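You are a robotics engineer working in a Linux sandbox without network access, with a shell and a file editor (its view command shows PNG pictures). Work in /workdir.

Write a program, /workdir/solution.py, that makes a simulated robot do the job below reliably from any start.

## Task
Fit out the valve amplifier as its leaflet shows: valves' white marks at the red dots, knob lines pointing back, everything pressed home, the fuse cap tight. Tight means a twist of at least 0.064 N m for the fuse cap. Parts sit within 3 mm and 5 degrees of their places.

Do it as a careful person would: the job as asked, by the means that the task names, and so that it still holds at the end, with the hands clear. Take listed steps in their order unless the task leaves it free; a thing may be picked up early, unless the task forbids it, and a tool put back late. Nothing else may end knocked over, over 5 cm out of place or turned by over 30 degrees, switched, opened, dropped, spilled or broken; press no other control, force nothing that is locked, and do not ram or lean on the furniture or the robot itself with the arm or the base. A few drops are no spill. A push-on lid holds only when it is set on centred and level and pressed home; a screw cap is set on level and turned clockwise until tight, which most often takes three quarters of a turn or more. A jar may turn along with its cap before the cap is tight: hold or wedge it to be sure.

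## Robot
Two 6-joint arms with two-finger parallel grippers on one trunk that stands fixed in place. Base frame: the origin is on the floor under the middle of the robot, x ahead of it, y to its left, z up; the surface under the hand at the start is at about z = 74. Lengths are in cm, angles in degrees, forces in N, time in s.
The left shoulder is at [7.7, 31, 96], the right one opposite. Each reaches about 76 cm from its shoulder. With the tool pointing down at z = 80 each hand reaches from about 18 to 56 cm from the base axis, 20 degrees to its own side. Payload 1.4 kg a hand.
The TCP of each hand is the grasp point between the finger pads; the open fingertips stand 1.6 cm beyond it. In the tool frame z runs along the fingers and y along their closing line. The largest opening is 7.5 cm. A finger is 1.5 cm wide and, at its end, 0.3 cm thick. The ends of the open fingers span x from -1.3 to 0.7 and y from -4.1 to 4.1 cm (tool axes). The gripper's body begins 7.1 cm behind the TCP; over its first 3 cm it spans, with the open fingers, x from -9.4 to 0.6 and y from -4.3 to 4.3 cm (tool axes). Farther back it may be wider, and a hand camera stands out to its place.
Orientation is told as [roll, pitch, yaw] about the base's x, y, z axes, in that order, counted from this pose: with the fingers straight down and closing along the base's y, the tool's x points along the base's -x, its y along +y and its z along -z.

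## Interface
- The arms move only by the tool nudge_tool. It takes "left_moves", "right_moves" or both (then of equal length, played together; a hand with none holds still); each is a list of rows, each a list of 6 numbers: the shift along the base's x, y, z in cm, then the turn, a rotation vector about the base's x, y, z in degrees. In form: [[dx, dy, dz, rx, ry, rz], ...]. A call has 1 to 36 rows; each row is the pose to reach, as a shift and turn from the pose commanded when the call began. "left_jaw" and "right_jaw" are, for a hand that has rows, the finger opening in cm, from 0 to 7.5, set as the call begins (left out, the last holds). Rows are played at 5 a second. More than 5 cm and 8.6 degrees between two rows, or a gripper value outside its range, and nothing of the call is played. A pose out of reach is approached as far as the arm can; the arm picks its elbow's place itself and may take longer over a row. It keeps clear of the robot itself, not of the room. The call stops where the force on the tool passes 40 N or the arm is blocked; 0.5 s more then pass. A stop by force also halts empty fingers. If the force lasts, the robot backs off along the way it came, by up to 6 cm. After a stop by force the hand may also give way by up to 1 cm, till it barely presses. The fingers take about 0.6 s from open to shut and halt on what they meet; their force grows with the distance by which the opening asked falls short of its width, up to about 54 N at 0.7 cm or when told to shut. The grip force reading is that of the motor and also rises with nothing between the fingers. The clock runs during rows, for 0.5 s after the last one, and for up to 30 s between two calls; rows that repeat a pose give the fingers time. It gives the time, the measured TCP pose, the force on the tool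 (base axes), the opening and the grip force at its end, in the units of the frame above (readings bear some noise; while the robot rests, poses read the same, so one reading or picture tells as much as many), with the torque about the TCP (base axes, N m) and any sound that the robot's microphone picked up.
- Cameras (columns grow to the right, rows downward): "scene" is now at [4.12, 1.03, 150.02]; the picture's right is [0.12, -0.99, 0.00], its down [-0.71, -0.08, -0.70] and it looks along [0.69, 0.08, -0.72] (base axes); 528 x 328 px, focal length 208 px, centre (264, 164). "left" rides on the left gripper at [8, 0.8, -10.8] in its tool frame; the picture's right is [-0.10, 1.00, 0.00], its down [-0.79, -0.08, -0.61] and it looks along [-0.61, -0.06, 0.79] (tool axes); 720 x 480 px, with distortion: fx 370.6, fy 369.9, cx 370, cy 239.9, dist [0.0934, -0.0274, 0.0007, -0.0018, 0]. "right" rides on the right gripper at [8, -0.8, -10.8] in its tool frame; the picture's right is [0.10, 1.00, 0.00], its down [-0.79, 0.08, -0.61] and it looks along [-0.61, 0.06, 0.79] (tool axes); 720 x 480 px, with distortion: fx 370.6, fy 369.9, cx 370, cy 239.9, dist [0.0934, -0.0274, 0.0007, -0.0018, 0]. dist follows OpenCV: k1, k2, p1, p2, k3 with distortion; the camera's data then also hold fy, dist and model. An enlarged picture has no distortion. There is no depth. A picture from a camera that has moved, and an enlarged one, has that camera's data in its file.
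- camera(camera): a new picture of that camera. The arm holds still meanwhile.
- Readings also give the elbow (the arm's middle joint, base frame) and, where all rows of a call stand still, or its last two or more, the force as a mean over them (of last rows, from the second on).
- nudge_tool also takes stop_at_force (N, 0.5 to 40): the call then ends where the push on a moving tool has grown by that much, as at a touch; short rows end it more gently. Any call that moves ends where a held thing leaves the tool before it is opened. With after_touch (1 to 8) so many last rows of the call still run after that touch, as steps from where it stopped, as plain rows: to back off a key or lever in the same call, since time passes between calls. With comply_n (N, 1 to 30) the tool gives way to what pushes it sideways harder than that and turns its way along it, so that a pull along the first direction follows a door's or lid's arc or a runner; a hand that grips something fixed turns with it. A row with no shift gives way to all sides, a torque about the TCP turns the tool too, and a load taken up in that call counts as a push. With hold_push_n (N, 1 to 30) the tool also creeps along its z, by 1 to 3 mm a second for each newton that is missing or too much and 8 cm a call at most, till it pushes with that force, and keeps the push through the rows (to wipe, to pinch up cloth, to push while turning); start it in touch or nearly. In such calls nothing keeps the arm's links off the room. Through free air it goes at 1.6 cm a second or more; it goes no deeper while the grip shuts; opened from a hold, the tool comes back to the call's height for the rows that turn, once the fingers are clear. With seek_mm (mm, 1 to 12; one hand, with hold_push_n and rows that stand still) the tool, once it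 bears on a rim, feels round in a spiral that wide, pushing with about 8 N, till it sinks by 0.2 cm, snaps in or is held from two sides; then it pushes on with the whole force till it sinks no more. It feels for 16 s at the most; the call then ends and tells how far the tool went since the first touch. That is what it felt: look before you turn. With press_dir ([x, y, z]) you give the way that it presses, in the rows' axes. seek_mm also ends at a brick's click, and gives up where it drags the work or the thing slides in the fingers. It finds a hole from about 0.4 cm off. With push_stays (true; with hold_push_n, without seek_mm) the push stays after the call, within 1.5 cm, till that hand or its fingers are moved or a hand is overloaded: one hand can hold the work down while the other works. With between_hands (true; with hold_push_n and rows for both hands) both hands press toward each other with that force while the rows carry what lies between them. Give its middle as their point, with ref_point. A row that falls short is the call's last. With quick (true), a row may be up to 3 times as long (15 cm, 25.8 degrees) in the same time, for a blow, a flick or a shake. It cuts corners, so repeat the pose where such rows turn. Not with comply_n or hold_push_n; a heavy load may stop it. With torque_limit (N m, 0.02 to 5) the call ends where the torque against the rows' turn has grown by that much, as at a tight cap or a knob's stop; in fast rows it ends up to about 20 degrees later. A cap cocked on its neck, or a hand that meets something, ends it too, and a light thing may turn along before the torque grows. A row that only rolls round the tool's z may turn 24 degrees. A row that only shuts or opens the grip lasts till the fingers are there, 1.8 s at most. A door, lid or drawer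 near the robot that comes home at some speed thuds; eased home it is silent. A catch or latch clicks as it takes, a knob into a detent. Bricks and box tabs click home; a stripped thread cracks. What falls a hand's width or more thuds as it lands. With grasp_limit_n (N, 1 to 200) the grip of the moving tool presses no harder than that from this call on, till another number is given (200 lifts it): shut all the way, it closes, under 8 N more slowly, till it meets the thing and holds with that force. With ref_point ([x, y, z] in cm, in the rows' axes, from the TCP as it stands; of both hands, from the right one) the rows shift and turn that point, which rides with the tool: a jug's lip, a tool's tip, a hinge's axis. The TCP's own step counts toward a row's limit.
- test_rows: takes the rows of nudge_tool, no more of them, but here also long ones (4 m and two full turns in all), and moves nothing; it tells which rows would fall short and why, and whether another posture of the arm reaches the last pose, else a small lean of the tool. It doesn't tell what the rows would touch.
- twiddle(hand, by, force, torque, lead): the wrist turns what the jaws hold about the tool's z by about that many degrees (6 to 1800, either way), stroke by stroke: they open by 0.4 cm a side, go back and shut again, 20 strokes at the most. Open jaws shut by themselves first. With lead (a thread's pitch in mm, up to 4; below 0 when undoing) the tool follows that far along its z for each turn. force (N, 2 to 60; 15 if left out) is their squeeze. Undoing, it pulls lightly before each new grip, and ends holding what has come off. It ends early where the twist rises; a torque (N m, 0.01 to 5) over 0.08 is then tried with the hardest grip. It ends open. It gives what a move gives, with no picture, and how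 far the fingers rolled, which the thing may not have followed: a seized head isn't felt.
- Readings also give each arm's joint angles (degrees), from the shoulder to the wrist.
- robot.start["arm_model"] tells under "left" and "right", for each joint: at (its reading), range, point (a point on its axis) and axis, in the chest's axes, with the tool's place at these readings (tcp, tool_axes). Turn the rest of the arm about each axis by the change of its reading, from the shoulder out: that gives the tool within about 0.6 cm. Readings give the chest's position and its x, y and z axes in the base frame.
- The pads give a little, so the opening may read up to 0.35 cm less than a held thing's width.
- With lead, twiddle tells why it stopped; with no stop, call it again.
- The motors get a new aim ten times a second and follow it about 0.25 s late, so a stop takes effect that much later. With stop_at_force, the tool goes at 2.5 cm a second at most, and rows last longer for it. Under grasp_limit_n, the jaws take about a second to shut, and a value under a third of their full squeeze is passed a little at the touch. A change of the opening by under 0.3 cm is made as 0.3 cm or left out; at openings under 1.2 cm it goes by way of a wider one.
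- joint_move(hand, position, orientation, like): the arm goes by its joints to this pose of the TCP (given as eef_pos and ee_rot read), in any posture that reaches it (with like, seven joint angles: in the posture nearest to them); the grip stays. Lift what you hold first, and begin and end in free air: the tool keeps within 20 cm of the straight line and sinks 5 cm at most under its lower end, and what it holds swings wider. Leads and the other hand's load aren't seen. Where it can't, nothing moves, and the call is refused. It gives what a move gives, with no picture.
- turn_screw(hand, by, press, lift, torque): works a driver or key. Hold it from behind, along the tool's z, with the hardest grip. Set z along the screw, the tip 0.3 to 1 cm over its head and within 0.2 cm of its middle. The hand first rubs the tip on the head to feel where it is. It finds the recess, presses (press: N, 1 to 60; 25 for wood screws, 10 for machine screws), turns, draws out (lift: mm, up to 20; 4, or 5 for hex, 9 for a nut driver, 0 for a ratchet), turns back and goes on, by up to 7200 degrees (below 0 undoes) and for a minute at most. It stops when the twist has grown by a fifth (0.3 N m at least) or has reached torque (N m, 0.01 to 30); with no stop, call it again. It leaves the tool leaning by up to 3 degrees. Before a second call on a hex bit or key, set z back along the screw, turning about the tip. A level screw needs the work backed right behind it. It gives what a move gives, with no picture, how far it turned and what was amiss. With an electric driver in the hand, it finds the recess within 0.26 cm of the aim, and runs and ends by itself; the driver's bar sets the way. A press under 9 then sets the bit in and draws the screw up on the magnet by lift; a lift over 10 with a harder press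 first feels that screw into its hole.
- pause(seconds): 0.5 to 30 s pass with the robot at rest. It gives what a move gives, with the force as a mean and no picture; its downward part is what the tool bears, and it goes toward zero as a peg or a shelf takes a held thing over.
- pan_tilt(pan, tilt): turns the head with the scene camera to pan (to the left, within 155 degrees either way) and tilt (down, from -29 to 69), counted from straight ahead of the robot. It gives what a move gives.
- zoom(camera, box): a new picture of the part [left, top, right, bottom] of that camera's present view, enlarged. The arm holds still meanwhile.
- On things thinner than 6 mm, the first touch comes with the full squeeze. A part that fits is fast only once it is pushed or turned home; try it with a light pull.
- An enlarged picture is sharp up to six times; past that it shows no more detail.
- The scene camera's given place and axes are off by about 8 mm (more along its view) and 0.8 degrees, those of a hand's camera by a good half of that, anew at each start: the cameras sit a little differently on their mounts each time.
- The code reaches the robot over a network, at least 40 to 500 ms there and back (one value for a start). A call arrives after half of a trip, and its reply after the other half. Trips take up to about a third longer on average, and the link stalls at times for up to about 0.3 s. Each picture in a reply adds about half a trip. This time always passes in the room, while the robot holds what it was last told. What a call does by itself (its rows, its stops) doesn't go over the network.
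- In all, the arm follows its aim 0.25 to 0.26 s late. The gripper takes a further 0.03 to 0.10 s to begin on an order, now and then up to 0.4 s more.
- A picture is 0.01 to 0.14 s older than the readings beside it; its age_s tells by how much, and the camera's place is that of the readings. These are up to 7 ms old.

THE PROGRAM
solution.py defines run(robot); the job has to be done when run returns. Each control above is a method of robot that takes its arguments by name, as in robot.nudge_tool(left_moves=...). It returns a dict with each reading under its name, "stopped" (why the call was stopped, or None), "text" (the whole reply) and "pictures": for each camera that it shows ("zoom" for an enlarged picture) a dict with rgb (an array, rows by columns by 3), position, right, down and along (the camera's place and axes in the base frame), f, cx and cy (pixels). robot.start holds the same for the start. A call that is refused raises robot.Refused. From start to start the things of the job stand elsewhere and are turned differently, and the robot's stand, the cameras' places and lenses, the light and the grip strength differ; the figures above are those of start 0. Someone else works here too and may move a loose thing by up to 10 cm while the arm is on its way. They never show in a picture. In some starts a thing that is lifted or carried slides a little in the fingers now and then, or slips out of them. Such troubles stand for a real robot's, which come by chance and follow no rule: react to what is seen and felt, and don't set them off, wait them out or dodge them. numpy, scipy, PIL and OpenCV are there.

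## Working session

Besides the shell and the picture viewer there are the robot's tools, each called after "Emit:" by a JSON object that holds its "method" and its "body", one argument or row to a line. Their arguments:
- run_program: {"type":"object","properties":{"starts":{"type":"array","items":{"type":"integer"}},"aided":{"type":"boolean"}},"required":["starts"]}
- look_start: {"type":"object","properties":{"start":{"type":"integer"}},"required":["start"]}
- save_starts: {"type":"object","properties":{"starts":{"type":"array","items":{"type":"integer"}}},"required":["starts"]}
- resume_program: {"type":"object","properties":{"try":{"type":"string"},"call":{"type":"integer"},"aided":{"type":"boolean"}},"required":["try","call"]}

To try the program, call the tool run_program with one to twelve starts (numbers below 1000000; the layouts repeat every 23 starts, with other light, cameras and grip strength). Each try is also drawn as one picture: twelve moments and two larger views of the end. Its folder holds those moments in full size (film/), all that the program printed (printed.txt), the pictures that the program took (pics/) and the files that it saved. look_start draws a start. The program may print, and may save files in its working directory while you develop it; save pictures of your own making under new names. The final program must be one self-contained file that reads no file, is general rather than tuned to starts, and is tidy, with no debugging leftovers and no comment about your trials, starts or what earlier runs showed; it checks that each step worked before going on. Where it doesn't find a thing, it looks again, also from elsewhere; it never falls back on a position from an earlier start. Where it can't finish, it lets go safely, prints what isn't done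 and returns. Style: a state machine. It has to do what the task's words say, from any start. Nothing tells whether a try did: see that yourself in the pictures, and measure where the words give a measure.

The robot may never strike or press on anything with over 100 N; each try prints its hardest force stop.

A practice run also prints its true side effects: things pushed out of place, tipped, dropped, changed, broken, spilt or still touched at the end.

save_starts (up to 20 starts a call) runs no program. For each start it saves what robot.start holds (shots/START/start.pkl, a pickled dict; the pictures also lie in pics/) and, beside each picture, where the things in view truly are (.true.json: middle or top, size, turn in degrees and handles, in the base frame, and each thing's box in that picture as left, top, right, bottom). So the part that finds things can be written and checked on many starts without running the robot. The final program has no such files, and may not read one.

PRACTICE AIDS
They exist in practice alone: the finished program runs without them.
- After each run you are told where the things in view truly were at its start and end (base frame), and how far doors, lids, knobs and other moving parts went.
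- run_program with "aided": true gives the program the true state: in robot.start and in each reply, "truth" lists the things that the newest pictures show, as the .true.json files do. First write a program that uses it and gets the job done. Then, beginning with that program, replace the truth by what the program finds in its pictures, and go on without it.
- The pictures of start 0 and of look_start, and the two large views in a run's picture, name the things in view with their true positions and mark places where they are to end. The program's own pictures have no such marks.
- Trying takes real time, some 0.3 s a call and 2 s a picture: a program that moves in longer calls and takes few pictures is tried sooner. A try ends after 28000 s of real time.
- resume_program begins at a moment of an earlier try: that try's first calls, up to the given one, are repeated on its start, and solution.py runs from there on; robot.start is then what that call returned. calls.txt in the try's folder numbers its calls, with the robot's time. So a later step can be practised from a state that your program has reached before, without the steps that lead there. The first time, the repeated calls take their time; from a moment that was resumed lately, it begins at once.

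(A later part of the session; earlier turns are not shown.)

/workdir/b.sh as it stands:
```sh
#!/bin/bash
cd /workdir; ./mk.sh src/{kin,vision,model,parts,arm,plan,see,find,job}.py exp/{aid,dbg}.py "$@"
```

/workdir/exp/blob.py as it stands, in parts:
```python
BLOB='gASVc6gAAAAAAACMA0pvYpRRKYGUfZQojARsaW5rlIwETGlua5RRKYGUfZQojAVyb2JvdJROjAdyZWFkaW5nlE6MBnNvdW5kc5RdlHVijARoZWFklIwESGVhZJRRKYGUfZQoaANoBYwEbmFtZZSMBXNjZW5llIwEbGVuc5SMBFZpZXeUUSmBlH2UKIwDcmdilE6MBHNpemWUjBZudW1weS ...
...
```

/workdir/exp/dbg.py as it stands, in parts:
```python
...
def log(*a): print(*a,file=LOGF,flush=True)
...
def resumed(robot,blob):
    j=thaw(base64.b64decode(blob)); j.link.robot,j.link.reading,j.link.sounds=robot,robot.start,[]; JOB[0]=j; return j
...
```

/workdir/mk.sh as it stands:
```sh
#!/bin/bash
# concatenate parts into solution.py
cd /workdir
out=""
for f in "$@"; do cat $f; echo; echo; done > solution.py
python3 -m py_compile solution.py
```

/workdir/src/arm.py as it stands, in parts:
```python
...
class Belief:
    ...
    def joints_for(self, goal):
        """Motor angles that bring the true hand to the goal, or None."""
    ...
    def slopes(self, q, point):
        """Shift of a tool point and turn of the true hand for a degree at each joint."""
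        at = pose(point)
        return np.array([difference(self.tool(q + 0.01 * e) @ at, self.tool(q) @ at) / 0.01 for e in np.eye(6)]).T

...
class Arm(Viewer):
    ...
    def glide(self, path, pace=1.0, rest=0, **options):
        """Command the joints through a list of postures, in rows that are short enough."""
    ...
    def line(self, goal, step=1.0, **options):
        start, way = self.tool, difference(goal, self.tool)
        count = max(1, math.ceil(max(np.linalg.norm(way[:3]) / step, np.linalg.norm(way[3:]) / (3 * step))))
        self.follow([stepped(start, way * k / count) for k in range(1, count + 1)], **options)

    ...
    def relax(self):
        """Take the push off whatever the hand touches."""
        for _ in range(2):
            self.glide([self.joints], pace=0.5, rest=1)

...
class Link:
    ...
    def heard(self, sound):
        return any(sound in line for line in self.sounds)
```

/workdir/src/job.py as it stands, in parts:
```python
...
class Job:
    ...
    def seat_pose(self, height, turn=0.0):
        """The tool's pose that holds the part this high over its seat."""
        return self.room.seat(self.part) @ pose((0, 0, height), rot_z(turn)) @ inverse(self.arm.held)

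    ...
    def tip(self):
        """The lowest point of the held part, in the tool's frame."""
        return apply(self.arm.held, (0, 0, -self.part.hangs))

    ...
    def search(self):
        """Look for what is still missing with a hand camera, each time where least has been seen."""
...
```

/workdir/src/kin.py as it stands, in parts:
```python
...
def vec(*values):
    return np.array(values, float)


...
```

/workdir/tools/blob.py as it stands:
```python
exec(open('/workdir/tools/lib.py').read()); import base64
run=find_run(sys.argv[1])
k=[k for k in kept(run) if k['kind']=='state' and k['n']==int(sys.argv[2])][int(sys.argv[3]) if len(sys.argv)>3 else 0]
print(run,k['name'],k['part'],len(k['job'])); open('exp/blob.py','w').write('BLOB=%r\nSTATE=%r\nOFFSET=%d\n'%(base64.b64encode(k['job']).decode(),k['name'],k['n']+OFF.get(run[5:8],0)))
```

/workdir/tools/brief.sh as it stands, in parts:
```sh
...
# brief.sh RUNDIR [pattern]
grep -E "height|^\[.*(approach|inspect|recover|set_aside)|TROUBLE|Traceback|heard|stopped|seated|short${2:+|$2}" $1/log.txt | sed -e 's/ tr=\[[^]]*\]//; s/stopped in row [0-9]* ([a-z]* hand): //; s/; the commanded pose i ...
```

View /workdir/view/a.png

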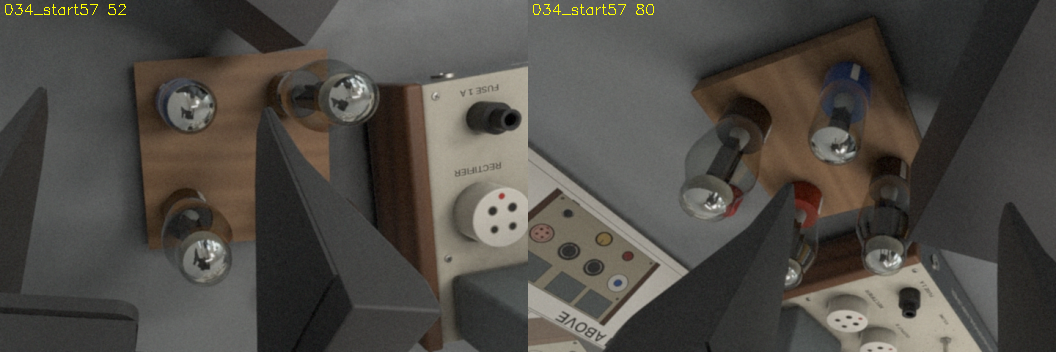

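```bash
cd /workdir
cat src/vision.py
```

```text
# ------------------------------------------------------------------ solids

class Solid:
    """A shape between the corners low and high, which tells how far points lie outside it."""
    low = high = None

    def corners(self):
        return np.array(list(itertools.product(*zip(self.low, self.high))))


class Lathe(Solid):
    """A solid of revolution about z, given by (radius, height) corners from the bottom up."""

    def __init__(self, profile):
        self.r, self.z = np.array(profile, float).T
        self.radius, self.bottom, self.top = self.r.max(), self.z[0], self.z[-1]
        self.low, self.high = vec(-self.radius, -self.radius, self.bottom), vec(self.radius, self.radius, self.top)

    def radius_at(self, z):
        return np.interp(z, self.z + np.arange(len(self.z)) * 1e-6, self.r)

    def distance(self, points):
        out = np.hypot(points[..., 0], points[..., 1]) - self.radius_at(points[..., 2])
        beyond = np.maximum(self.bottom - points[..., 2], points[..., 2] - self.top)
        return np.where((out > 0) & (beyond > 0), np.hypot(out, beyond), np.maximum(out, beyond))


class Box(Solid):
    def __init__(self, low, high):
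        self.low, self.high = vec(*low), vec(*high)
        self.middle, self.half = (self.high + self.low) / 2, (self.high - self.low) / 2

    def distance(self, points):
        d = np.abs(points - self.middle) - self.half
        return np.linalg.norm(np.maximum(d, 0), axis=-1) + np.minimum(d.max(axis=-1), 0)

    def grid(self, step, height):
        x, y = np.meshgrid(*(np.arange(self.low[k], self.high[k], step) for k in (0, 1)))
        return np.c_[x.ravel(), y.ravel(), np.full(x.size, height)]


class Gripper(Solid):
    """The hand in its tool frame, at a given opening."""
    Z = vec(-6.0, -5.2, -4.6, -3.6, -2.8, -1.6, -0.5, 1.6)
    BACK = vec(-9.7, -9.6, -7.5, -5.6, -4.7, -3.5, -2.6, -0.8)
    THICK = vec(2.6, 2.6, 2.6, 1.9, 1.5, 1.05, 0.7, 0.3)
    FRONT = 0.55

    def __init__(self, opening):
        self.gap = opening / 2
        wide = max(4.4, self.gap + 2.6, 5.5 - self.gap)
        self.rack = Box((-9.7, -wide, -8.5), (0.7, wide, -5.8))
        self.low, self.high = self.rack.low, vec(0.7, wide, self.Z[-1])

    def distance(self, points):
        x, y, z = points[..., 0], np.abs(points[..., 1]) - self.gap, points[..., 2]
        finger = np.maximum.reduce([x - self.FRONT, 0.75 * (np.interp(z, self.Z, self.BACK) - x), -y,
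                                    y - np.interp(z, self.Z, self.THICK), z - self.Z[-1], self.Z[0] - z])
        return np.minimum(finger, self.rack.distance(points))

    def skin(self):
        """Points on the hand's surface: the fingers first, then rack, motor and camera."""
        fingers = []
        for z in np.linspace(self.Z[-1], self.Z[0], 12):
            back, thick = np.interp(z, self.Z, self.BACK), np.interp(z, self.Z, self.THICK)
            for x in np.linspace(back, self.FRONT, 2 + int((self.FRONT - back) / 1.5)):
                fingers += [(x, side * (self.gap + t), z) for side in (-1, 1) for t in (0, thick)]
        wide = self.rack.half[1]
        body = [(x, y, z) for x in np.linspace(-9.7, 0.7, 7) for y in np.linspace(-wide, wide, 7)
                for z in (-5.8, -8.5)]
        body += [(-4.4 + 3.2 * math.cos(a), 3.2 * math.sin(a), z) for z in (-11, -13, -15, -17, -19, -21)
                 for a in np.arange(0, 6.28, 0.785)]
        body += [(x, 0, -11.5) for x in (0.5, 2, 3.5, 5, 6.5)]
        body += [(8.5 + 1.7 * math.cos(a), y, -11.8 + 1.7 * math.sin(a)) for y in (-2, 0, 2)
                 for a in np.arange(0, 6.28, 1.57)]
        return np.array(fingers + body)


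def hidden(points, eye, solids):
    """Which points are screened from the eye by solids, each as (shape, pose, margin)."""
    screened = np.zeros(len(points), bool)
    for shape, place, margin in solids:
        back = inverse(place)
        start = apply(back, points)
        way = apply(back, eye) - start + 1e-9
        length = np.linalg.norm(way, axis=1)
        way /= length[:, None]
        first, last = (shape.low - margin - start) / way, (shape.high + margin - start) / way
        near = np.maximum(np.minimum(first, last).max(axis=1), 0.1)
        far = np.minimum(np.maximum(first, last).min(axis=1), length)
        hit = (near < far) & ~screened
        if hit.any():
            steps = np.linspace(near[hit], far[hit], int(np.clip((far - near)[hit].max() / 0.13, 4, 70)), axis=1)
            screened[hit] = (shape.distance(start[hit, None] + way[hit, None] * steps[..., None]) < margin).any(axis=1)
    return screened


# ---------------------------------------------------------------- pictures

class View:
    """A picture with its lens; points are given in the camera's own frame."""

    def __init__(self, picture):
        self.rgb = np.asarray(picture["rgb"], np.float32)
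        self.size = vec(self.rgb.shape[1], self.rgb.shape[0])
        self.focal = vec(picture["f"], picture.get("fy") or picture["f"])
        self.centre = vec(picture["cx"], picture["cy"]) - 0.5
        self.dist = np.array(picture.get("dist") if picture.get("dist") is not None else [0] * 5, float)
        u, _, vt = np.linalg.svd(np.array([picture["right"], picture["down"], picture["along"]], float).T)
        self.pose = pose(picture["position"], u @ vt)

    def project(self, points):
        depth = np.maximum(points[..., 2], 0.5)
        x, y = points[..., 0] / depth, points[..., 1] / depth
        if self.dist.any():
            k1, k2, p1, p2, k3 = self.dist
            r = np.minimum(x * x + y * y, 2.0)
            gain = 1 + r * (k1 + r * (k2 + r * k3))
            x, y = (x * gain + 2 * p1 * x * y + p2 * (r + 2 * x * x),
                    y * gain + 2 * p2 * x * y + p1 * (r + 2 * y * y))
        return np.stack([x, y], axis=-1) * self.focal + self.centre

    def rays(self, pixels):
        flat = ((np.asarray(pixels, float) - self.centre) / self.focal).reshape(-1, 1, 2)
        flat = cv2.undistortPoints(flat, np.eye(3), self.dist).reshape(-1, 2)
        return unit(np.c_[flat, np.ones(len(flat))])

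    def contains(self, pixels, border=3):
        return ((pixels > border) & (pixels < self.size - 1 - border)).all(axis=-1)

    def sample(self, pixels, image=None):
        """Colours (or values of another image of this size) at the pixels."""
        image = self.rgb if image is None else image
        flat = np.asarray(pixels, np.float32).reshape(-1, 2)
        padded = np.resize(flat, (-(-len(flat) // 1024), 1024, 2))
        values = cv2.remap(image, padded, None, cv2.INTER_LINEAR, borderMode=cv2.BORDER_REPLICATE)
        return values.reshape((-1,) + image.shape[2:])[:len(flat)].reshape(pixels.shape[:-1] + image.shape[2:])


# ------------------------------------------------- fitting models to pictures

class Marks:
    """Points of a model: on edges (with their tangents) or the middles of small dark spots."""

    def __init__(self, points=(), tangents=(), spot=0.0):
        self.points = np.array(points, float).reshape(-1, 3)
        self.tangents = np.broadcast_to(np.array(tangents, float).reshape(-1, 3), self.points.shape)
        self.spot = np.broadcast_to(np.array(spot, float), len(self.points))

    def __add__(self, other):
        return Marks(np.r_[self.points, other.points], np.r_[self.tangents, other.tangents],
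                     np.r_[self.spot, other.spot])

    def __getitem__(self, keep):
        return Marks(self.points[keep], self.tangents[keep], self.spot[keep])

    def __len__(self):
        return len(self.points)

    def moved(self, T):
        return Marks(apply(T, self.points), self.tangents @ T[:3, :3].T, self.spot)


def line_marks(start, end, spacing):
    start, end = vec(*start), vec(*end)
    count = max(1, int(np.linalg.norm(end - start) / spacing))
    return Marks(start + (end - start) * (np.arange(count)[:, None] + 0.5) / count, unit(end - start))


def ring_marks(radius, height, spacing):
    angle = np.linspace(0, 2 * np.pi, max(12, int(2 * np.pi * radius / spacing)), endpoint=False)
    c, s = np.cos(angle), np.sin(angle)
    return Marks(np.c_[radius * c, radius * s, 0 * c + height], np.c_[-s, c, 0 * c])


def flank_marks(lower, upper, eye, spacing):
    """The two outline edges of the cone between two (radius, height) corners."""
    (r1, z1), (r2, z2) = lower, upper
    cosine = (r1 + (r2 - r1) / (z2 - z1) * (eye[2] - z1)) / max(math.hypot(eye[0], eye[1]), 1e-6)
    marks = Marks()
    if abs(cosine) < 0.97:
        for side in (-1, 1):
            a = math.atan2(eye[1], eye[0]) + side * math.acos(cosine)
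            c, s = math.cos(a), math.sin(a)
            marks += line_marks((r1 * c, r1 * s, z1), (r2 * c, r2 * s, z2), spacing)
    return marks


def dome_marks(radius, base, top, eye):
    """The outline of a dome, half an ellipsoid, that rises from the height base to top."""
    size, centre = vec(radius, radius, top - base), vec(0, 0, base)
    toward = (eye - centre) / size
    far = toward @ toward
    side = unit(np.cross(UP, toward))
    up, angle = unit(np.cross(toward, side)), np.linspace(0.1, np.pi - 0.1, 24)[:, None]
    points = toward / far + math.sqrt(max(1 - 1 / far, 0)) * (np.cos(angle) * side + np.sin(angle) * up)
    return Marks(centre + size * points, unit(size * (np.cos(angle) * up - np.sin(angle) * side)))


def normals_of(view, T, marks):
    """Pixels of the marks, their normals in the picture and the pixels to a cm there."""
    inside = apply(T, marks.points)
    pixels = view.project(inside)
    along = unit(view.project(apply(T, marks.points + 0.01 * marks.tangents)) - pixels + 1e-9)
    return pixels, along[:, ::-1] * (1, -1), view.focal[0] / inside[:, 2]


def find_edges(view, T, marks, reach):
    """For each mark the nearest strong edge across it: pixel, normal and weight."""
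    pixels, normals, scale = normals_of(view, T, marks)
    span = max(1.5, reach * float(np.median(scale)))
    step = max(0.5, span / 12)
    half = int(span / step) + 6
    across = np.arange(-half, half + 1) * step
    aside = np.linspace(-1, 1, 5) * float(np.clip(0.04 * np.median(scale), 1.2, 4))
    grid = (pixels[:, None, None] + normals[:, None, None] * across[:, None, None]
            + (normals[:, ::-1] * (1, -1))[:, None, None] * aside[:, None])
    profile = view.sample(grid).mean(axis=2)
    blur = max(0.9 / step, 1.0)
    slope = np.linalg.norm(ndimage.gaussian_filter1d(profile, blur, axis=1, order=1), axis=-1) * blur
    level = ndimage.gaussian_filter1d(profile.mean(axis=-1), 2 * blur, axis=1)
    strength = slope / (0.012 * level + 0.7)
    peak = (slope >= np.roll(slope, 1, 1)) & (slope > np.roll(slope, -1, 1)) & (np.abs(across) <= span)
    merit = peak * strength / (strength + 4) * np.exp(-(across / span) ** 2)
    row, best = np.arange(len(pixels)), np.clip(merit.argmax(axis=1), 1, len(across) - 2)
    a, b, c = (slope[row, best + k] for k in (-1, 0, 1))
    offset = across[best] + step * np.clip(0.5 * (a - c) / np.minimum(a - 2 * b + c, -1e-6), -1, 1)
    weight = np.clip((strength[row, best] - 1.0) / 2.5, 0, 1) * peak[row, best]
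    return pixels + normals * offset[:, None], normals, weight


def find_spots(view, T, marks, reach):
    """For each mark the middle of the nearest dark spot in its level plane: pixel and weight."""
    found, weight = np.zeros((len(marks), 2)), np.zeros(len(marks))
    for size in np.unique(marks.spot):
        which = marks.spot == size
        step = size / 3
        half = int((reach + 2.5 * size) / step)
        axis = np.arange(-half, half + 1) * step
        grid = np.stack(np.meshgrid(axis, axis, [0.0], indexing="ij"), axis=-1)[:, :, 0]
        shade = view.sample(view.project(apply(T, marks.points[which, None, None] + grid)))[..., 1]
        wide = ndimage.gaussian_filter(shade, (0, 4.5, 4.5), mode="nearest")
        dark = 1 - ndimage.gaussian_filter(shade, (0, 2, 2), mode="nearest") / (wide + 1)
        far = np.linalg.norm(grid, axis=-1)
        peak = (dark == ndimage.maximum_filter(dark, (1, 3, 3))) & (far <= reach + step)
        merit = peak * np.clip(dark, 0, 0.1) * np.exp(-(far / (reach + step)) ** 2)
        row = np.arange(which.sum())
        i, j = np.clip(np.unravel_index(merit.reshape(len(row), -1).argmax(axis=1), far.shape), 1, 2 * half - 1)
        middle = dark[row, i, j]
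        point, roundness = marks.points[which] + grid[i, j], []
        for k, (a, c) in enumerate(((dark[row, i - 1, j], dark[row, i + 1, j]),
                                    (dark[row, i, j - 1], dark[row, i, j + 1]))):
            curve = np.minimum(a - 2 * middle + c, -1e-6)
            point[:, k] += step * np.clip(0.5 * (a - c) / curve, -1, 1)
            roundness.append(-curve)
        found[which] = view.project(apply(T, point))
        weight[which] = (np.clip((middle - 0.015) / 0.03, 0, 1) * peak[row, i, j]
                         * (np.minimum(*roundness) > 0.15 * np.maximum(*roundness)))
    return found, weight


class Fit:
    """A model's pose in the camera's frame, the share of its marks that were met, and its covariance."""

    def __init__(self, T, support, count, covariance):
        self.T, self.support, self.count, self.covariance = T, support, count, covariance
        self.merit = support * math.sqrt(count)


def variances(*sigmas):
    return np.diag(np.square(sigmas))


def nudged(T, step):
    return T @ pose(step[:3], rot(step[3:]))


def own_step(T, start):
    """The step, in the model's own axes, that leads from start to T."""
    d = inverse(start) @ T
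    return np.r_[d[:3, 3], rotvec(d[:3, :3])]


def pixel_slopes(view, T, points):
    base = view.project(apply(T, points))
    return base, np.stack([(view.project(apply(nudged(T, e * 0.01), points)) - base) / 0.01 for e in np.eye(6)], -1)


def visible_marks(view, T, marks):
    inside = apply(T, marks.points)
    return marks[view.contains(view.project(inside)) & (inside[:, 2] > 2)]


def refine(view, marks_for, T, prior, spread, reaches):
    """Move the model onto the picture's edges and spots, searching ever less far."""
    stiffness = np.linalg.inv(spread)
    support, total, normal = 0.0, 0, stiffness
    for reach in reaches:
        marks, pairs = visible_marks(view, T, marks_for(T)), []
        edges, spots = marks[marks.spot == 0], marks[marks.spot > 0]
        total = len(edges) + 4 * len(spots)
        if total < 8:
            return Fit(T, 0.0, total, spread)
        if len(edges):
            pairs.append((edges.points, *find_edges(view, T, edges, reach), 1.0))
        if len(spots):
            found, weight = find_spots(view, T, spots, reach)
            pairs += [(spots.points, found, np.tile(axis, (len(spots), 1)), weight, 2.0) for axis in np.eye(2)]
        for _ in range(3):
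            normal, pull, support = stiffness.copy(), -stiffness @ own_step(T, prior), 0.0
            for points, found, across, weight, worth in pairs:
                pixels, slopes = pixel_slopes(view, T, points)
                miss = ((found - pixels) * across).sum(axis=1)
                J = np.einsum("nk,nkp->np", across, slopes)
                noise = np.maximum(0.35 * reach * view.focal[0] / apply(T, points)[:, 2], 0.6)
                agree = weight / (1 + (miss / noise) ** 2) ** 2
                w = worth * agree / noise ** 2 / 2
                normal += J.T @ (J * w[:, None])
                pull += J.T @ (w * miss)
                support += worth * (np.minimum(2 * weight, 1) * (np.abs(miss) < 1.5 * noise)).sum()
            T = nudged(T, np.linalg.solve(normal, pull))
    return Fit(T, support / total, total, np.linalg.inv(normal))


def evidence_maps(view, blur):
    """Blurred maps of edge direction (three tensor parts) and of small dark spots."""
    smooth = cv2.GaussianBlur(view.rgb, (0, 0), max(0.8, blur / 4))
    gain = max(0.9, blur / 4) / (0.012 * smooth.mean(axis=2) + 0.7) / 8
    gx, gy = (cv2.Sobel(smooth, cv2.CV_32F, *order) * gain[..., None] for order in ((1, 0), (0, 1)))
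    tensor = np.stack([(gx * gx).sum(2), (gx * gy).sum(2), (gy * gy).sum(2)], axis=-1)
    tensor /= (tensor[..., 0] + tensor[..., 2] + 9)[..., None]
    green = cv2.GaussianBlur(view.rgb[..., 1], (0, 0), 0.7)
    size = 2 * int(2.5 * blur) + 3
    ground = cv2.morphologyEx(green, cv2.MORPH_CLOSE, np.ones((size, size), np.uint8))
    dark = np.clip(4 * (1 - green / (ground + 1)) - 0.4, 0, 1) * (ground > 0.7 * np.percentile(green, 80))
    dark = cv2.dilate(dark.astype(np.float32), np.ones((int(blur) | 1,) * 2, np.uint8))
    return cv2.GaussianBlur(np.dstack([tensor, dark]).astype(np.float32), (0, 0), 0.7 * blur)


def search(view, marks, T, shifts, variants, grain, keep):
    """The best few poses among the variants of T, each shifted by each of the shifts (model axes)."""
    marks = visible_marks(view, T, marks)
    if len(marks) < 6:
        return [T]
    marks = marks[(marks.spot > 0) | (np.arange(len(marks)) % (1 + len(marks) // 220) == 0)]
    maps = evidence_maps(view, max(1.0, grain * view.focal[0] / np.median(apply(T, marks.points)[:, 2])))
    scores = []
    for variant in variants:
        base, slopes = pixel_slopes(view, variant, marks.points)
        nx, ny = normals_of(view, variant, marks)[1].T
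        pixels = base + np.einsum("nkp,sp->snk", slopes[..., :3], shifts)
        m = view.sample(pixels, maps)
        edge = m[..., 0] * (nx * nx - 0.5 * ny * ny) + 3 * m[..., 1] * nx * ny + m[..., 2] * (ny * ny - 0.5 * nx * nx)
        scores.append((np.where(marks.spot > 0, 3 * m[..., 3], edge) * view.contains(pixels)).sum(axis=1))
    scores = np.array(scores)
    best, score, chosen = scores.argmax(axis=0), scores.max(axis=0), []
    for _ in range(keep):
        k = int(score.argmax())
        chosen.append(variants[best[k]] @ pose(shifts[k]))
        score[np.linalg.norm(shifts - shifts[k], axis=1) < 3 * grain] = -np.inf
    return chosen


def disc(radius, step, first=(1, 0, 0), second=(0, 1, 0)):
    """A grid of shifts over a disc in the plane of two directions."""
    axis = np.arange(-int(radius / step), int(radius / step) + 1) * step
    a, b = (g.ravel() for g in np.meshgrid(axis, axis))
    return (np.outer(a, first) + np.outer(b, second))[np.hypot(a, b) <= radius]
```

```bash
cd /workdir && for s in 032_start41 033_start41 034_start46 034_start50 034_start53 034_start57 034_start67; do echo == $s; awk '/^\[.*\] press/{p=$3" "$4; n=0; sub(/ t=.*/,"",p); printf "%s:", p} /nudge[0-9][0-9]/&&p{n++; match($0,/Fz=-?[0-9]+/); f=substr($0,RSTART+3,RLENGTH-3); match($0,/off=\[[^]]*\]/); split(substr($0,RSTART+5,RLENGTH-6),o," "); printf " %s/%.1f%s", f, o[3], ($0~/heard/?"SNAP":"")} /^\[/&&!/\] press/&&p{printf " | "; p=""}' runs/$s/log.txt; echo; grep -h "heard" runs/$s/log.txt | sed 's/.*heard/heard/' | sort | uniq -c; done; grep -h " seated " runs/03[234]*/log.txt | sed 's/  */ /g' | awk '{$1="";print}' | sort | cut -c1-110
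```

```text
== 032_start41
rectifier: 21/-0.4SNAP | output R: | output L: 19/-0.6SNAP | driver: 19/-0.4SNAP | shield: 17/-0.5SNAP | 
      5 heard: snap
== 033_start41
small knob: | large knob: | 
      1 heard: snap
== 034_start46
rectifier: 21/-0.8SNAP 2/-0.0 | output R: 21/0.0SNAP | output L: 20/-0.0SNAP | driver: 22/0.6 1/0.5 5/0.4 4/0.4 | driver: 22/0.4 6/-0.2SNAP | shield: 17/-1.0SNAP | small knob: 21/0.0 24/-0.1SNAP | large knob: 21/-0.1SNAP | 
      7 heard: snap
== 034_start50
rectifier: 22/0.5 25/0.4 5/0.4 4/-0.2SNAP | output R: 21/0.1SNAP | output L: 21/-0.0SNAP | driver: 20/-0.0SNAP | shield: 23/1.4 24/-0.2SNAP | small knob: 20/-0.1SNAP | large knob: 21/-0.8SNAP | 
      7 heard: snap
== 034_start53
rectifier: 21/-0.0SNAP | output R: 21/-0.1SNAP | output L: 21/-0.0SNAP | driver: 21/-0.0SNAP | shield: 21/-0.1SNAP | small knob: 21/-0.1SNAP | large knob: 22/-0.5SNAP | 
      7 heard: snap
== 034_start57
rectifier: | output R: | output L: 21/-0.1 23/-0.8SNAP | driver: | shield: 25/0.3SNAP 31/0.3 35/0.2 6/1.4 36/1.3 | shield: 23/0.2 27/0.1 6/1.1SNAP 35/-0.2 4/1.1 37/-0.2 3/1.0 | shield: 23/0.2 28/0.1 4/1.2 28/-1.1SNAP 3/-0.0 | small knob: 17/-0.5SNAP | large knob: | 
      2 heard: pop
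      9 heard: snap
== 034_start67
rectifier: 21/-0.3SNAP | output R: | output L: 21/-0.2SNAP | driver: | shield: 21/-0.4SNAP | 
      5 heard: snap
 seated driver 0.64/139 off=[ 0.02 -0.02 0.19 -0.07 -0.6 -0.02] T(53.8, 10.8, 83.9)/0/0
 seated driver 0.67/176 off=[-0.04 0.04 0.14 0.69 -0.62 -0.01] T(53.8, 10.8, 83.9)/0/0
 seated driver 0.68/154 off=[-0.07 0.1 0.17 -0.44 0.29 -0.04] T(53.8, 10.8, 83.9)/0/0
 seated driver 0.70/368 off=[ 0.06 -0.04 -0. -0.07 -0.67 -0.82] T(45.7, -30.4, 83.9)/-45/0
 seated driver 0.72/369 off=[ 0.07 -0.01 0.06 -0.28 -0.89 -0.82] T(45.7, -30.4, 83.9)/-45/0
 seated driver 0.74/302 off=[-0.04 -0.01 0.03 0.01 -0.2 -0.54] T(30.4, 45.7, 83.9)/45/0
 seated fuse 0.57/95 off=[-0. -0.02 -0.02 0.08 -0.01 -0. ] T(29.4, -38.5, 80.8)/-23/0
 seated fuse 0.68/95 off=[-0.01 -0.01 -0. -0.05 -0.03 -0. ] T(29.3, -38.6, 80.8)/-43/0
 seated fuse 0.72/94 off=[ 0.01 0.02 0. -0.08 0.04 -0. ] T(48.0, -6.5, 80.8)/-16/0
 seated fuse 0.82/94 off=[-0.02 -0.03 -0.02 -0.01 0.05 -0. ] T(38.6, 29.3, 80.8)/-41/0
 seated fuse 0.84/94 off=[-0.01 -0.02 0. 0.14 -0.03 -0. ] T(48.0, -6.5, 80.8)/10/0
 seated fuse 0.90/95 off=[-0.02 -0.03 0.03 0.02 0.09 0. ] T(48.0, -6.5, 80.8)/-16/0
 seated fuse cap 0.65/107 off=[ 0.01 -0.02 -0. 0.17 0.12 0. ] T(48.0, -6.5, 81.6)/-27/0
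 seated fuse cap 0.74/107 off=[ 0. -0.03 -0.02 0.23 0.11 -0.01] T(38.5, 29.3, 81.6)/101/0
 seated fuse cap 0.74/107 off=[ 0.01 -0.01 0. 0.12 0.25 -0. ] T(29.4, -38.5, 81.6)/200/0
 seated fuse cap 0.77/107 off=[ 0.01 -0.02 -0.03 0.27 0.04 0. ] T(29.2, -38.5, 81.6)/251/0
 seated fuse cap 0.77/107 off=[ 0.02 -0.01 0.01 0.18 0.18 0. ] T(48.0, -6.5, 81.6)/-26/0
 seated fuse cap 0.81/107 off=[ 0.02 -0.03 -0.03 0.11 0.19 -0.01] T(48.0, -6.5, 81.6)/-71/0
 seated large knob 0.74/272 off=[-0.03 0.01 -0.02 0.1 -0.07 -0.02] T(32.5, 35.4, 80.4)/45/0
 seated large knob 0.77/270 off=[-0.04 -0.01 -0.01 0.17 0.13 -0.76] T(35.1, -32.4, 80.4)/-45/0
 seated large knob 0.80/269 off=[-0.03 0.01 -0.02 0.07 0.33 0.35] T(48.0, 2.0, 80.4)/0/0
 seated large knob 0.87/269 off=[-0.03 -0. -0.02 0.09 0.04 -1.96] T(48.0, 2.0, 80.4)/-2/0
 seated large knob 0.88/270 off=[-0.03 -0.01 -0.02 0.09 -0. 1.07] T(48.0, 2.0, 80.4)/1/0
 seated output L 0.69/122 off=[ 0.01 0.03 0.03 -0.3 0.19 0. ] T(53.9, 4.7, 84.9)/0/1
 seated output L 0.70/118 off=[ 0.01 0.01 -0.03 -0.01 0.04 0. ] T(53.8, 4.7, 84.9)/0/0
 seated output L 0.70/365 off=[-0.05 0.01 0.07 0.18 -0.25 0.35] T(41.4, -34.7, 84.9)/-45/0
 seated output L 0.71/125 off=[-0.01 -0.03 -0.01 0.48 -0.09 0. ] T(34.7, 41.3, 84.9)/45/1
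 seated output L 0.73/368 off=[-0.04 -0.01 0.1 0.46 0.16 0.17] T(41.4, -34.7, 84.9)/-45/1
 seated output L 0.80/123 off=[ 0.02 -0. 0.02 -0.15 -0.16 0. ] T(53.8, 4.7, 84.9)/0/0
 seated output R 0.58/153 off=[-0.01 0.08 0.09 -0.62 0.23 0. ] T(53.8, -1.1, 84.9)/0/0
 seated output R 0.62/175 off=[-0.01 0.01 -0.06 -0.36 0.14 -0. ] T(53.8, -1.1, 84.9)/0/0
 seated output R 0.68/165 off=[-0.02 0.05 -0.03 -0.1 -0.05 0. ] T(53.8, -1.1, 84.9)/0/0
 seated output R 0.68/384 off=[-0.04 -0.02 0.13 -0.07 -0.36 -0.97] T(37.3, -38.8, 84.9)/-45/0
 seated output R 0.73/363 off=[-0.04 -0.01 0.09 -0.22 -0.75 -0.66] T(37.3, -38.8, 84.9)/-45/0
 seated output R 0.76/295 off=[ 0.02 0.05 0.07 0.02 -0.18 -0. ] T(38.8, 37.3, 84.9)/45/0
 seated rectifier 0.57/226 off=[-0.04 -0.01 0.12 -0.28 -0.05 0. ] T(53.8, -6.9, 84.6)/0/0
 seated rectifier 0.58/215 off=[-0.03 0.02 0.09 -0.19 -0.14 -0.01] T(53.8, -6.8, 84.6)/0/1
 seated rectifier 0.59/178 off=[-0.02 -0.1 0.08 0.47 0.06 -0. ] T(42.9, 33.2, 84.6)/45/0
 seated rectifier 0.60/375 off=[-0.01 -0.03 0.03 -0.09 -0.73 -0.35] T(33.1, -42.9, 84.6)/-45/1
 seated rectifier 0.64/250 off=[-0.04 0.01 0.08 -0.53 -0.24 -0. ] T(53.8, -6.8, 84.6)/0/1
 seated rectifier 0.68/357 off=[-0.03 -0.02 0.07 -0.19 -0.12 -0.01] T(33.2, -42.9, 84.6)/-45/0
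 seated shield 0.56/142 off=[-0.03 -0.01 -0.15 -0.13 -0.34 0. ] T(45.4, -30.1, 84.0)/-45/0
 seated shield 0.84/153 off=[-0.06 -0.15 -0.02 -0.22 -0.34 0.01] T(53.8, 10.8, 84.0)/-25/0
 seated shield 0.86/153 off=[0.06 0.05 0.04 0.06 0.04 0. ] T(30.4, 45.7, 84.0)/72/0
 seated shield 0.86/165 off=[ 0.02 -0.06 0.05 -0.04 -0.09 -0. ] T(45.7, -30.4, 84.0)/257/0
 seated shield 0.90/154 off=[-0.05 -0.05 0.06 -0.28 0. 0. ] T(53.8, 10.8, 84.0)/-11/0
 seated shield 0.91/157 off=[ 0.02 -0.01 0.04 -0.14 0.01 -0. ] T(53.8, 10.8, 84.0)/-35/0
 seated small knob 0.74/201 off=[ 0.01 0.01 -0.06 -0.16 -0.04 -0.53] T(48.0, 8.2, 80.4)/0/0
 seated small knob 0.78/202 off=[-0.01 -0.02 -0.05 0.01 -0.04 -0.31] T(39.4, -28.0, 80.4)/-44/0
 seated small knob 0.83/201 off=[-0.01 -0.01 -0.03 -0.18 0.07 -0.69] T(48.0, 8.2, 80.4)/0/0
 seated small knob 0.84/202 off=[ 0.01 -0.03 0.09 -0.01 0.01 0.46] T(28.2, 39.7, 80.5)/46/0
 seated small knob 0.87/201 off=[-0.02 -0.02 -0.03 0.01 0.16 0.14] T(48.0, 8.2, 80.4)/0/0
```

```bash
cd /workdir && python3 - <<'E'
import re,glob,numpy as np
np.set_printoptions(precision=1,suppress=True,linewidth=200)
out=[]
for f in sorted(glob.glob('runs/03[234]*/log.txt')):
    st=''
    for l in open(f):
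        if l.startswith('['): st=l.split()[1:3]
        m=re.search(r'nudge(\d+) .*tr=\[([^]]*)\] Fz=(-?\d+)',l)
        if m and st[0]=='press':
            tr=np.array(m[2].split(),float)
            if abs(tr).max()<8: continue
            s=re.search(r'stopped in row (\d+)[^:]*: ([^;]*)',l)
            out.append((abs(tr[3]),f[13:17],st[1][:6],m[1],s and s[1],tr,m[3],s and s[2][12:45],'SNAP' if 'snap' in l else ''))
for o in sorted(out,key=lambda o:o[0]):
    if o[0]>14.5 or int(o[6])>25 or int(o[6])<10: print(*o[1:])
E
```

```text
t57/ shield 13 None [-0.1  8.1  6.   9.3 -6.6  0.2] 31 None 
t57/ shield 14 None [-0.1  9.2  7.2 11.5 -7.9  0.4] 35 None 
t57/ shield 14 None [ -0.3   7.4   5.9  12.9 -10.8   0.5] 28 None 
t57/ shield 13 None [ -0.2   7.4   6.   13.  -10.6   0.6] 27 None 
t57/ shield 16 16 [ -0.3  11.1   8.2  13.8 -10.1   0.4] 36 blocked 
t57/ shield 16 None [  0.1   8.8   7.3  14.4 -10.8   0.3] 35 None 
t50/ small 15 15 [-0.2  9.   4.8 14.9 -0.2 -0.1] 20 blocked SNAP
t46/ output 16 16 [-0.1  9.4  5.3 15.  -6.  -0.2] 20 blocked SNAP
t53/ output 14 14 [-0.3  9.7  4.7 15.1 -6.   0.2] 21 blocked SNAP
t57/ shield 16 None [ -0.2   7.8   6.4  15.3 -10.6  -0.4] 28 None SNAP
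t53/ small 16 16 [-0.   9.2  4.6 15.5 -0.3 -0.1] 21 blocked SNAP
t53/ shield 14 14 [ 0.1  7.8  6.2 15.6 -1.6 -0.2] 21 blocked SNAP
t50/ shield 17 17 [-0.2  9.4  6.8 15.7 -1.7  0.1] 24 blocked SNAP
t46/ shield 14 14 [ 0.   6.7  5.7 16.  -2.1 -1.1] 17 blocked SNAP
t57/ shield 16 None [ -0.1   9.5   7.9  16.  -12.3   0.2] 37 None 
t50/ rectif 17 17 [-0.1 10.9  5.9 17.2  0.5 -0.6] 25 blocked 
t50/ rectif 19 18 [-0.1 12.6  7.4 19.7  0.6 -0.8] 5 blocked 
t46/ driver 18 18 [-0.2 10.7  5.2 20.4 -6.   1.3] 22 blocked 
t53/ driver 18 18 [-0.  10.5  4.6 20.6 -6.2  0.1] 21 blocked SNAP
t50/ driver 18 18 [-0.2 10.3  4.9 20.6 -5.5  0.5] 20 blocked SNAP
t50/ rectif 20 18 [-0.1 13.3  7.8 21.6  0.4 -0.9] 4 blocked SNAP
t46/ driver 19 19 [-0.1 10.8  4.7 22.1 -5.2  0.7] 22 blocked 
t46/ driver 22 21 [-0.3 12.9  6.  25.4 -7.4  1.4] 1 blocked 
t46/ driver 23 22 [-0.1 12.6  5.8 26.8 -6.1  0.9] 6 blocked SNAP
t46/ driver 26 21 [-0.2 15.2  7.1 29.8 -8.5  1.5] 5 blocked 
t46/ driver 27 21 [-0.3 16.3  8.4 31.7 -9.5  1.6] 4 blocked 
```

```bash
cd /workdir; grep -E "^\[.*press rectifier" runs/034_start50/log.txt; N=$(grep -E "^\[.*press rectifier" runs/034_start50/log.txt | head -1 | sed 's/\[\([0-9]*\)\].*/\1/'); python3 tools/blob.py 034:50 $N
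cat > exp/p1.py <<'E'
def wind(arm,q,F,point):
    return np.degrees(np.degrees(arm.belief.slopes(q,point)[:3]).T@vec(*F)/100/arm.STIFFNESS)
def run(robot):
    j=resumed(robot,BLOB); arm=j.arm
    arm.line(j.seat_pose(0.0),step=0.25)
    q=arm.belief.joints_for(j.seat_pose(0.2)); tip=j.tip(); grip=vec(*j.part.pad)
    for force in (15,18,21,24):
        log('FORCE',force)
        path=[q+wind(arm,q,(0,0,-force),tip)]
        for a in np.radians(np.arange(0,361,45)):
            path.append(path[0]+wind(arm,q,(3*math.cos(a),3*math.sin(a),0),grip))
        path.append(path[0])
        try: arm.glide(path,pace=0.6,rest=1)
        except Stopped as e: log(e)
        arm.relax()
        if j.link.heard('snap'): break
E
./b.sh exp/blob.py exp/p1.py; echo $N
```

```text
[54] press rectifier t=63 cpu=12 
runs/034_start50 press rectifier 43289
54
```

Emit:
{"method": "resume_program", "body": {
  "try": "034_start50",
  "call": 54,
  "aided": true
}}

```text
start 50: the program ran to its end; ended at 94 s after 14 calls; force stops 0; side effects: amp rectifier is still touched; picture: runs/035_start50/film.png
truly, at the start (base frame, cm): small driver valve middle [52.9, -26.5, 79.0], turned -36.0 degrees; black output valve middle [51.8, -19.4, 79.9], turned -51.0 degrees; black output valve middle [60.0, -25.4, 79.9], turned -121.0 degrees; red rectifier valve middle [58.9, -18.3, 79.6], turned -101.0 degrees; valve shield middle [62.4, 21.6, 78.8], turned -106.0 degrees; fuse cap middle [35.5, 20.9, 75.1], turned -111.0 degrees; large knob middle [41.4, 12.5, 74.9], turned -23.0 degrees; small knob middle [42.7, -26.0, 74.9], turned -137.0 degrees; valve amplifier middle [54.0, 2.0, 79.7], turned -90.0 degrees; black key middle [48.2, 34.0, 75.3], turned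 -89.0 degrees; white f key middle [50.7, 39.0, 74.8], turned -91.0 degrees; black key middle [60.0, 34.0, 75.3], turned -88.0 degrees
truly, at the end (base frame, cm): small driver valve middle [52.9, -26.5, 79.0], turned -36.0 degrees; black output valve middle [51.8, -19.4, 79.9], turned -51.0 degrees; black output valve middle [60.0, -25.4, 79.9], turned -121.0 degrees; red rectifier valve middle [53.9, -6.7, 85.1], turned -90.0 degrees; valve shield middle [62.4, 21.6, 78.8], turned -106.0 degrees; fuse cap middle [35.5, 20.9, 75.1], turned -111.0 degrees; large knob middle [41.4, 12.5, 74.9], turned -23.0 degrees; small knob middle [42.7, -26.0, 74.9], turned -137.0 degrees; valve amplifier middle [54.0, 2.0, 79.7], turned -90.0 degrees; valve block middle [55.9, -22.4, 75.0], turned -81.0 degrees; white high c key middle [50.7, 44.4, 74.8], turned -91.0 degrees; white d key middle [50.7, 49.8, 74.8], turned -92.0 degrees; white f key middle [50.7, 39.0, 74.8], turned -91.0 degrees; black key middle [48.2, 34.0, 75.3], turned -89.0 degrees; amplifier leaflet middle [80.8, 9.9, 87.3], turned -79.0 degrees; white a key middle [50.7, 55.2, 74.8], turned -92.0 degrees
```

```bash
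cd /workdir; sed -e 's/; the commanded pose is now the measured one//; s/  */ /g' runs/035_start50/log.txt | cut -c1-210
```

```text
 #55 nudge5 t=65 off=[ 0.13 0.41 0.97 0.53 -0.67 0.35] tr=[-0.1 1.6 0.82 -0.8 0.52 0.01] Fz=6 Mz=0.08 o=3.54/35.5 T(54.0, -6.8, 85.5)/0/3 
FORCE 15
 #56 nudge12 t=68 off=[-0.18 0.13 0.28 0.28 0.2 0.35] tr=[-0.04 5.79 3.42 8.5 0.24 -0.02] Fz=15 Mz=0.05 o=3.54/34.3 T(54.0, -6.8, 85.2)/0/3 
 #57 nudge8 t=71 off=[ 0.15 0.31 0.7 0.76 -0.6 0.33] tr=[ 0.01 0.3 0.09 0.53 0.06 -0.07] Fz=0 Mz=0.01 o=3.54/34.5 T(54.0, -6.8, 85.2)/0/3 
 #58 nudge2 t=72 off=[ 0.15 0.36 0.72 0.79 -0.7 0.33] tr=[-0.05 0.07 -0.11 0.14 -0.05 -0.03] Fz=-1 Mz=0.01 o=3.54/34.4 T(54.0, -6.8, 85.2)/0/3 
FORCE 18
 #59 nudge13 t=75 off=[-0.33 0.2 0.09 0.54 0.48 0.48] tr=[-0.02 6.85 3.85 10.41 0.57 -0.12] Fz=17 Mz=0.03 o=3.52/33.0 T(54.0, -6.7, 85.1)/0/3 
 #60 nudge9 t=78 off=[ 0.11 0.39 0.62 1.15 -0.49 0.32] tr=[ 0.06 0.36 0.16 0.6 0.05 -0.16] Fz=2 Mz=-0.02 o=3.52/34.1 T(54.0, -6.7, 85.1)/0/3 
 #61 nudge2 t=79 off=[ 0.16 0.35 0.66 1.15 -0.49 0.22] tr=[ 0.06 -0.04 0.16 -0.12 -0.03 -0.04] Fz=-0 Mz=-0.06 o=3.52/33.6 T(54.0, -6.7, 85.1)/0/3 
FORCE 21
 #62 nudge15 t=82 off=[-0.61 0.18 -0.19 0.4 1.28 0.43] tr=[-0.06 7.61 4.83 11.44 0.65 -0.32] Fz=21 Mz=0.0 o=3.5/33.1 T(53.9, -6.7, 85.1)/0/3 
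 #63 nudge10 t=85 off=[ 0.01 0.52 0.59 1.19 -0.36 0.28] tr=[-0.06 0.68 -0.06 1.2 -0.12 -0.19] Fz=3 Mz=-0.03 o=3.5/32.8 T(53.9, -6.7, 85.1)/0/3 
 #64 nudge2 t=86 off=[ 0.05 0.51 0.63 1.27 -0.34 0.24] tr=[ 0.06 -0.02 0.13 -0.09 0.08 -0.03] Fz=1 Mz=0.0 o=3.5/32.5 T(53.9, -6.7, 85.1)/0/3 
FORCE 24
 #65 nudge16 t=90 off=[-0.01 0.56 0.52 1.27 -0.03 0.19] tr=[-0.09 9.09 5.96 13.92 0.63 -0.69] Fz=5 Mz=-0.06 o=3.5/32.7 T(53.9, -6.7, 85.1)/0/3 stopped in row 16 (right hand): the arm was blocked
 #66 joint0 t=91 off=[ 0.02 0.55 0.61 1.29 -0.12 0.1 ] tr=[ 0. 0.1 -0. -0. -0.07 -0.07] Fz=1 Mz=0.03 o=3.5/32.1 T(53.9, -6.7, 85.1)/0/3 
the right arm stopped in row 16 (right hand): the arm was blocked
 #67 nudge2 t=92 off=[ 0.01 0.57 0.61 1.29 -0.12 0.1 ] tr=[-0.03 -0. 0. -0. -0.02 -0.02] Fz=0 Mz=0.01 o=3.5/32.2 T(53.9, -6.7, 85.1)/0/3 
 #68 nudge2 t=94 off=[ 0.01 0.57 0.61 1.29 -0.12 0.1 ] tr=[ 0. -0. 0. 0. 0. 0.] Fz=1 Mz=-0.01 o=3.5/32.5 T(53.9, -6.7, 85.1)/0/3 
```

```bash
cd /workdir && awk '/^\[.*grasp rect/{f=1} f{print} /^\[.*survey rect/{if(f)exit}' runs/034_start50/log.txt | sed -e 's/; the commanded pose is now the measured one//; s/  */ /g; s/dtool=\[0. 0. 0. 0. 0. 0.\]//; s/stopped in row.*blocked/BLOCKED/' | grep -vE "nudge2 |joint0" | cut -c1-180
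```

```text
[35] grasp rectifier t=40 cpu=11 
 #36 nudge8 t=44 p=[ 61.19 -18.93 81.1 ] tr=[-0.12 0.53 -0.19 -0.3 0.01 -0.26] Fz=1 Mz=-0.03 o=3.55/35.2 T(58.9, -18.2, 79.7)/-11/1 
[36] lift rectifier t=44 cpu=11 
 #37 nudge9 t=46 off=[ 4.73 -11.5 -3.02 -0.34 0.85 -11.69] tr=[-0.17 -1.15 -0.52 -0.05 -0.04 -0.26] Fz=-2 Mz=-0.02 o=3.55/35.2 T(58.6, -18.3, 81.5)/-11/2 
 #38 nudge4 t=48 off=[ 4.7 -11.55 -0.41 -0.08 0.8 -11.62] tr=[-0.08 -0.85 -1.06 0.33 -0.05 -0.2 ] Fz=-2 Mz=-0.03 o=3.55/35.7 T(58.5, -18.3, 84.1)/-11/1 
[38] carry rectifier t=48 cpu=11 
 #39 nudge6 t=50 off=[-0.38 -0.19 3.63 -0.21 1.13 0.13] tr=[ 0.15 -0.51 -0.58 -0.01 0.41 0.06] Fz=-1 Mz=0.0 o=3.55/35.0 T(53.4, -7.2, 88.0)/1/2 
 #40 sight amplifier 0.83/157 dtool=[-0.01 -0.03 -0.13 -0.3 -0.01 0.06] off=[-0.39 -0.25 3.5 -0.52 1.13 0.19] 0.0s
 #41 held rectifier 0.82/313  dheld=[-0.2 -0.22 0.11 -2.16 0.8 0.67] off=[-0.59 -0.47 3.61 -2.67 1.92 0.88] 0.1s
[41] align rectifier t=50 cpu=12 
 #42 nudge3 t=52 off=[ 0.09 -0.02 2.32 -0.24 0.09 0.03] tr=[-0.21 -0.61 0.36 -0.61 -0.43 0.38] Fz=-0 Mz=-0.02 o=3.55/35.5 T(53.9, -6.8, 86.8)/0/1 
 #43 nudge1 t=52 off=[-0.05 0.02 1.95 -0.09 0.44 0.21] tr=[-0.12 0.72 -0.11 -0.59 -0.27 0.6 ] Fz=1 Mz=-0.01 o=3.55/35.3 T(53.8, -6.8, 86.5)/0/1 
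 #44 nudge1 t=53 off=[ 0.17 0.1 1.98 0.27 0.03 -0.41] tr=[-0.09 0.53 -0.18 -0.34 0.08 0.23] Fz=0 Mz=0.03 o=3.55/35.6 T(54.0, -6.7, 86.5)/0/2 
 #45 nudge1 t=54 off=[ 0.05 0.08 1.93 -0.04 0.25 0.01] tr=[-0.14 0.37 -0.03 -0. -0.25 -0.21] Fz=1 Mz=-0.05 o=3.55/35.4 T(53.9, -6.8, 86.4)/0/1 
 #46 sight amplifier 0.86/153 dtool=[-0.03 0.05 0.08 0.1 -0.02 0.19] off=[0.02 0.13 2.01 0.06 0.23 0.2 ] 0.1s
 #47 held rectifier 0.83/313  dheld=[ 0.04 0.02 -0.02 0.86 -1.08 -0.14] off=[ 0.05 0.15 1.99 0.92 -0.84 0.05] 0.1s
 #48 nudge1 t=56 off=[-0.07 -0.06 1.87 0.51 -0.55 0.11] tr=[-0.05 0.28 -0.08 -0.1 0.31 -0.22] Fz=0 Mz=-0.01 o=3.55/35.4 T(53.8, -6.9, 86.3)/0/1 
 #49 nudge1 t=57 off=[ 0.02 -0. 1.86 0.75 -0.79 0.13] tr=[-0.01 0.28 -0.32 0.04 0.37 -0.2 ] Fz=1 Mz=-0.05 o=3.55/35.0 T(53.9, -6.9, 86.3)/0/1 
 #50 sight amplifier 0.86/153 dtool=[-0.01 0.05 -0. -0. -0.03 0.05] off=[ 0.01 0.05 1.86 0.74 -0.82 0.19] 0.0s
[50] insert rectifier t=57 cpu=12 
 #51 nudge6 t=59 off=[-0.13 -0.01 1.28 0.32 -0.21 0.2 ] tr=[-0.07 1.09 -0.11 -0.12 0.17 -0.12] Fz=2 Mz=0.05 o=3.55/34.9 T(53.8, -6.9, 85.7)/0/1 
 #52 nudge7 t=61 off=[-0.12 0.02 1.14 0.23 0.08 0.19] tr=[-0.06 1.51 0.46 -0.5 0.17 -0.13] Fz=3 Mz=-0.03 o=3.55/35.8 T(53.8, -6.9, 85.6)/0/0 
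 #53 nudge9 t=63 off=[-0.12 0.04 1.03 0.21 0.17 0.19] tr=[-0.07 2.48 0.49 -0.43 0.14 -0.13] Fz=6 Mz=-0.02 o=3.55/34.7 T(53.8, -6.9, 85.5)/0/0 
 #54 height 1.13 read 1.03 at 5.0 N T(53.8, -6.9, 85.5)/0/0
[54] press rectifier t=63 cpu=12 
 #55 nudge5 t=65 off=[-0.02 0.31 0.97 0.34 -0.31 0.29] tr=[-0.1 1.62 0.97 -1.37 0.48 -0.02] Fz=6 Mz=0.06 o=3.55/34.5 T(53.9, -6.9, 85.5)/0/1 
 #56 nudge14 t=69 off=[ 0.05 0.36 0.49 0.76 -0.29 0.49] tr=[-0.06 8.81 5.5 13.52 0.36 -0.1 ] Fz=22 Mz=-0.05 o=3.54/33.9 T(54.0, -6.8, 85.0)/0/2 BLOCKED
 #60 nudge17 t=77 off=[-0.06 0.49 0.38 1.27 -0.34 0.24] tr=[-0.09 10.91 5.9 17.19 0.48 -0.61] Fz=25 Mz=-0.02 o=3.5/32.9 T(53.9, -6.7, 85.0)/0/2 BLOCKED
 #64 nudge19 t=84 off=[-0.1 0.57 0.36 1.37 -0.1 0.25] tr=[-0.11 12.58 7.43 19.74 0.56 -0.75] Fz=5 Mz=-0.04 o=3.5/32.0 T(53.9, -6.7, 85.0)/0/3 BLOCKED
 #68 nudge20 t=91 off=[-0.39 0.46 -0.24 1.1 0.55 0.08] tr=[-0.15 13.26 7.77 21.55 0.44 -0.95] Fz=4 Mz=0.02 o=3.49/32.0 T(53.8, -6.8, 84.6)/0/1 BLOCKED heard: snap
 #72 sight amplifier 0.84/138 dtool=[ 0.07 -0.15 0.01 -0.1 -0.02 -0.18] off=[-0.22 0.19 -0.11 1. 0.54 -0.3 ] 0.1s
 #73 held rectifier 0.88/265  dheld=[ 0.12 -0.2 0.27 -2.03 -1.13 -0.1 ] off=[-0.1 -0.01 0.15 -1.03 -0.59 -0.4 ] 0.3s
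[73] release rectifier t=94 cpu=12 
 #74 nudge4 t=97 off=[-0.1 -0.02 0.15 -1.03 -0.59 -0.4 ] tr=[ 0.04 -0.02 0.07 -0.05 -0.04 -0.05] Fz=-0 Mz=-0.02 o=4.59/0.0 T(53.8, -6.8, 84.6)/0/1 
 #75 nudge9 t=99 p=[56.03 -7.37 92.09] tr=[ 0.07 -1.16 -0.12 0.05 -0.01 -0.2 ] Fz=-2 Mz=0.0 o=4.59/0.0 T(53.8, -6.8, 84.6)/0/1 
[75] check rectifier t=99 cpu=12 
 #76 sight amplifier 0.86/102 dtool=[-0.06 0.03 -0.03 -0.01 0.07 0.05] 0.0s
 #76 seated rectifier 0.58/215 off=[-0.03 0.02 0.09 -0.19 -0.14 -0.01] T(53.8, -6.8, 84.6)/0/1
[76] survey rectifier t=99 cpu=13 
```

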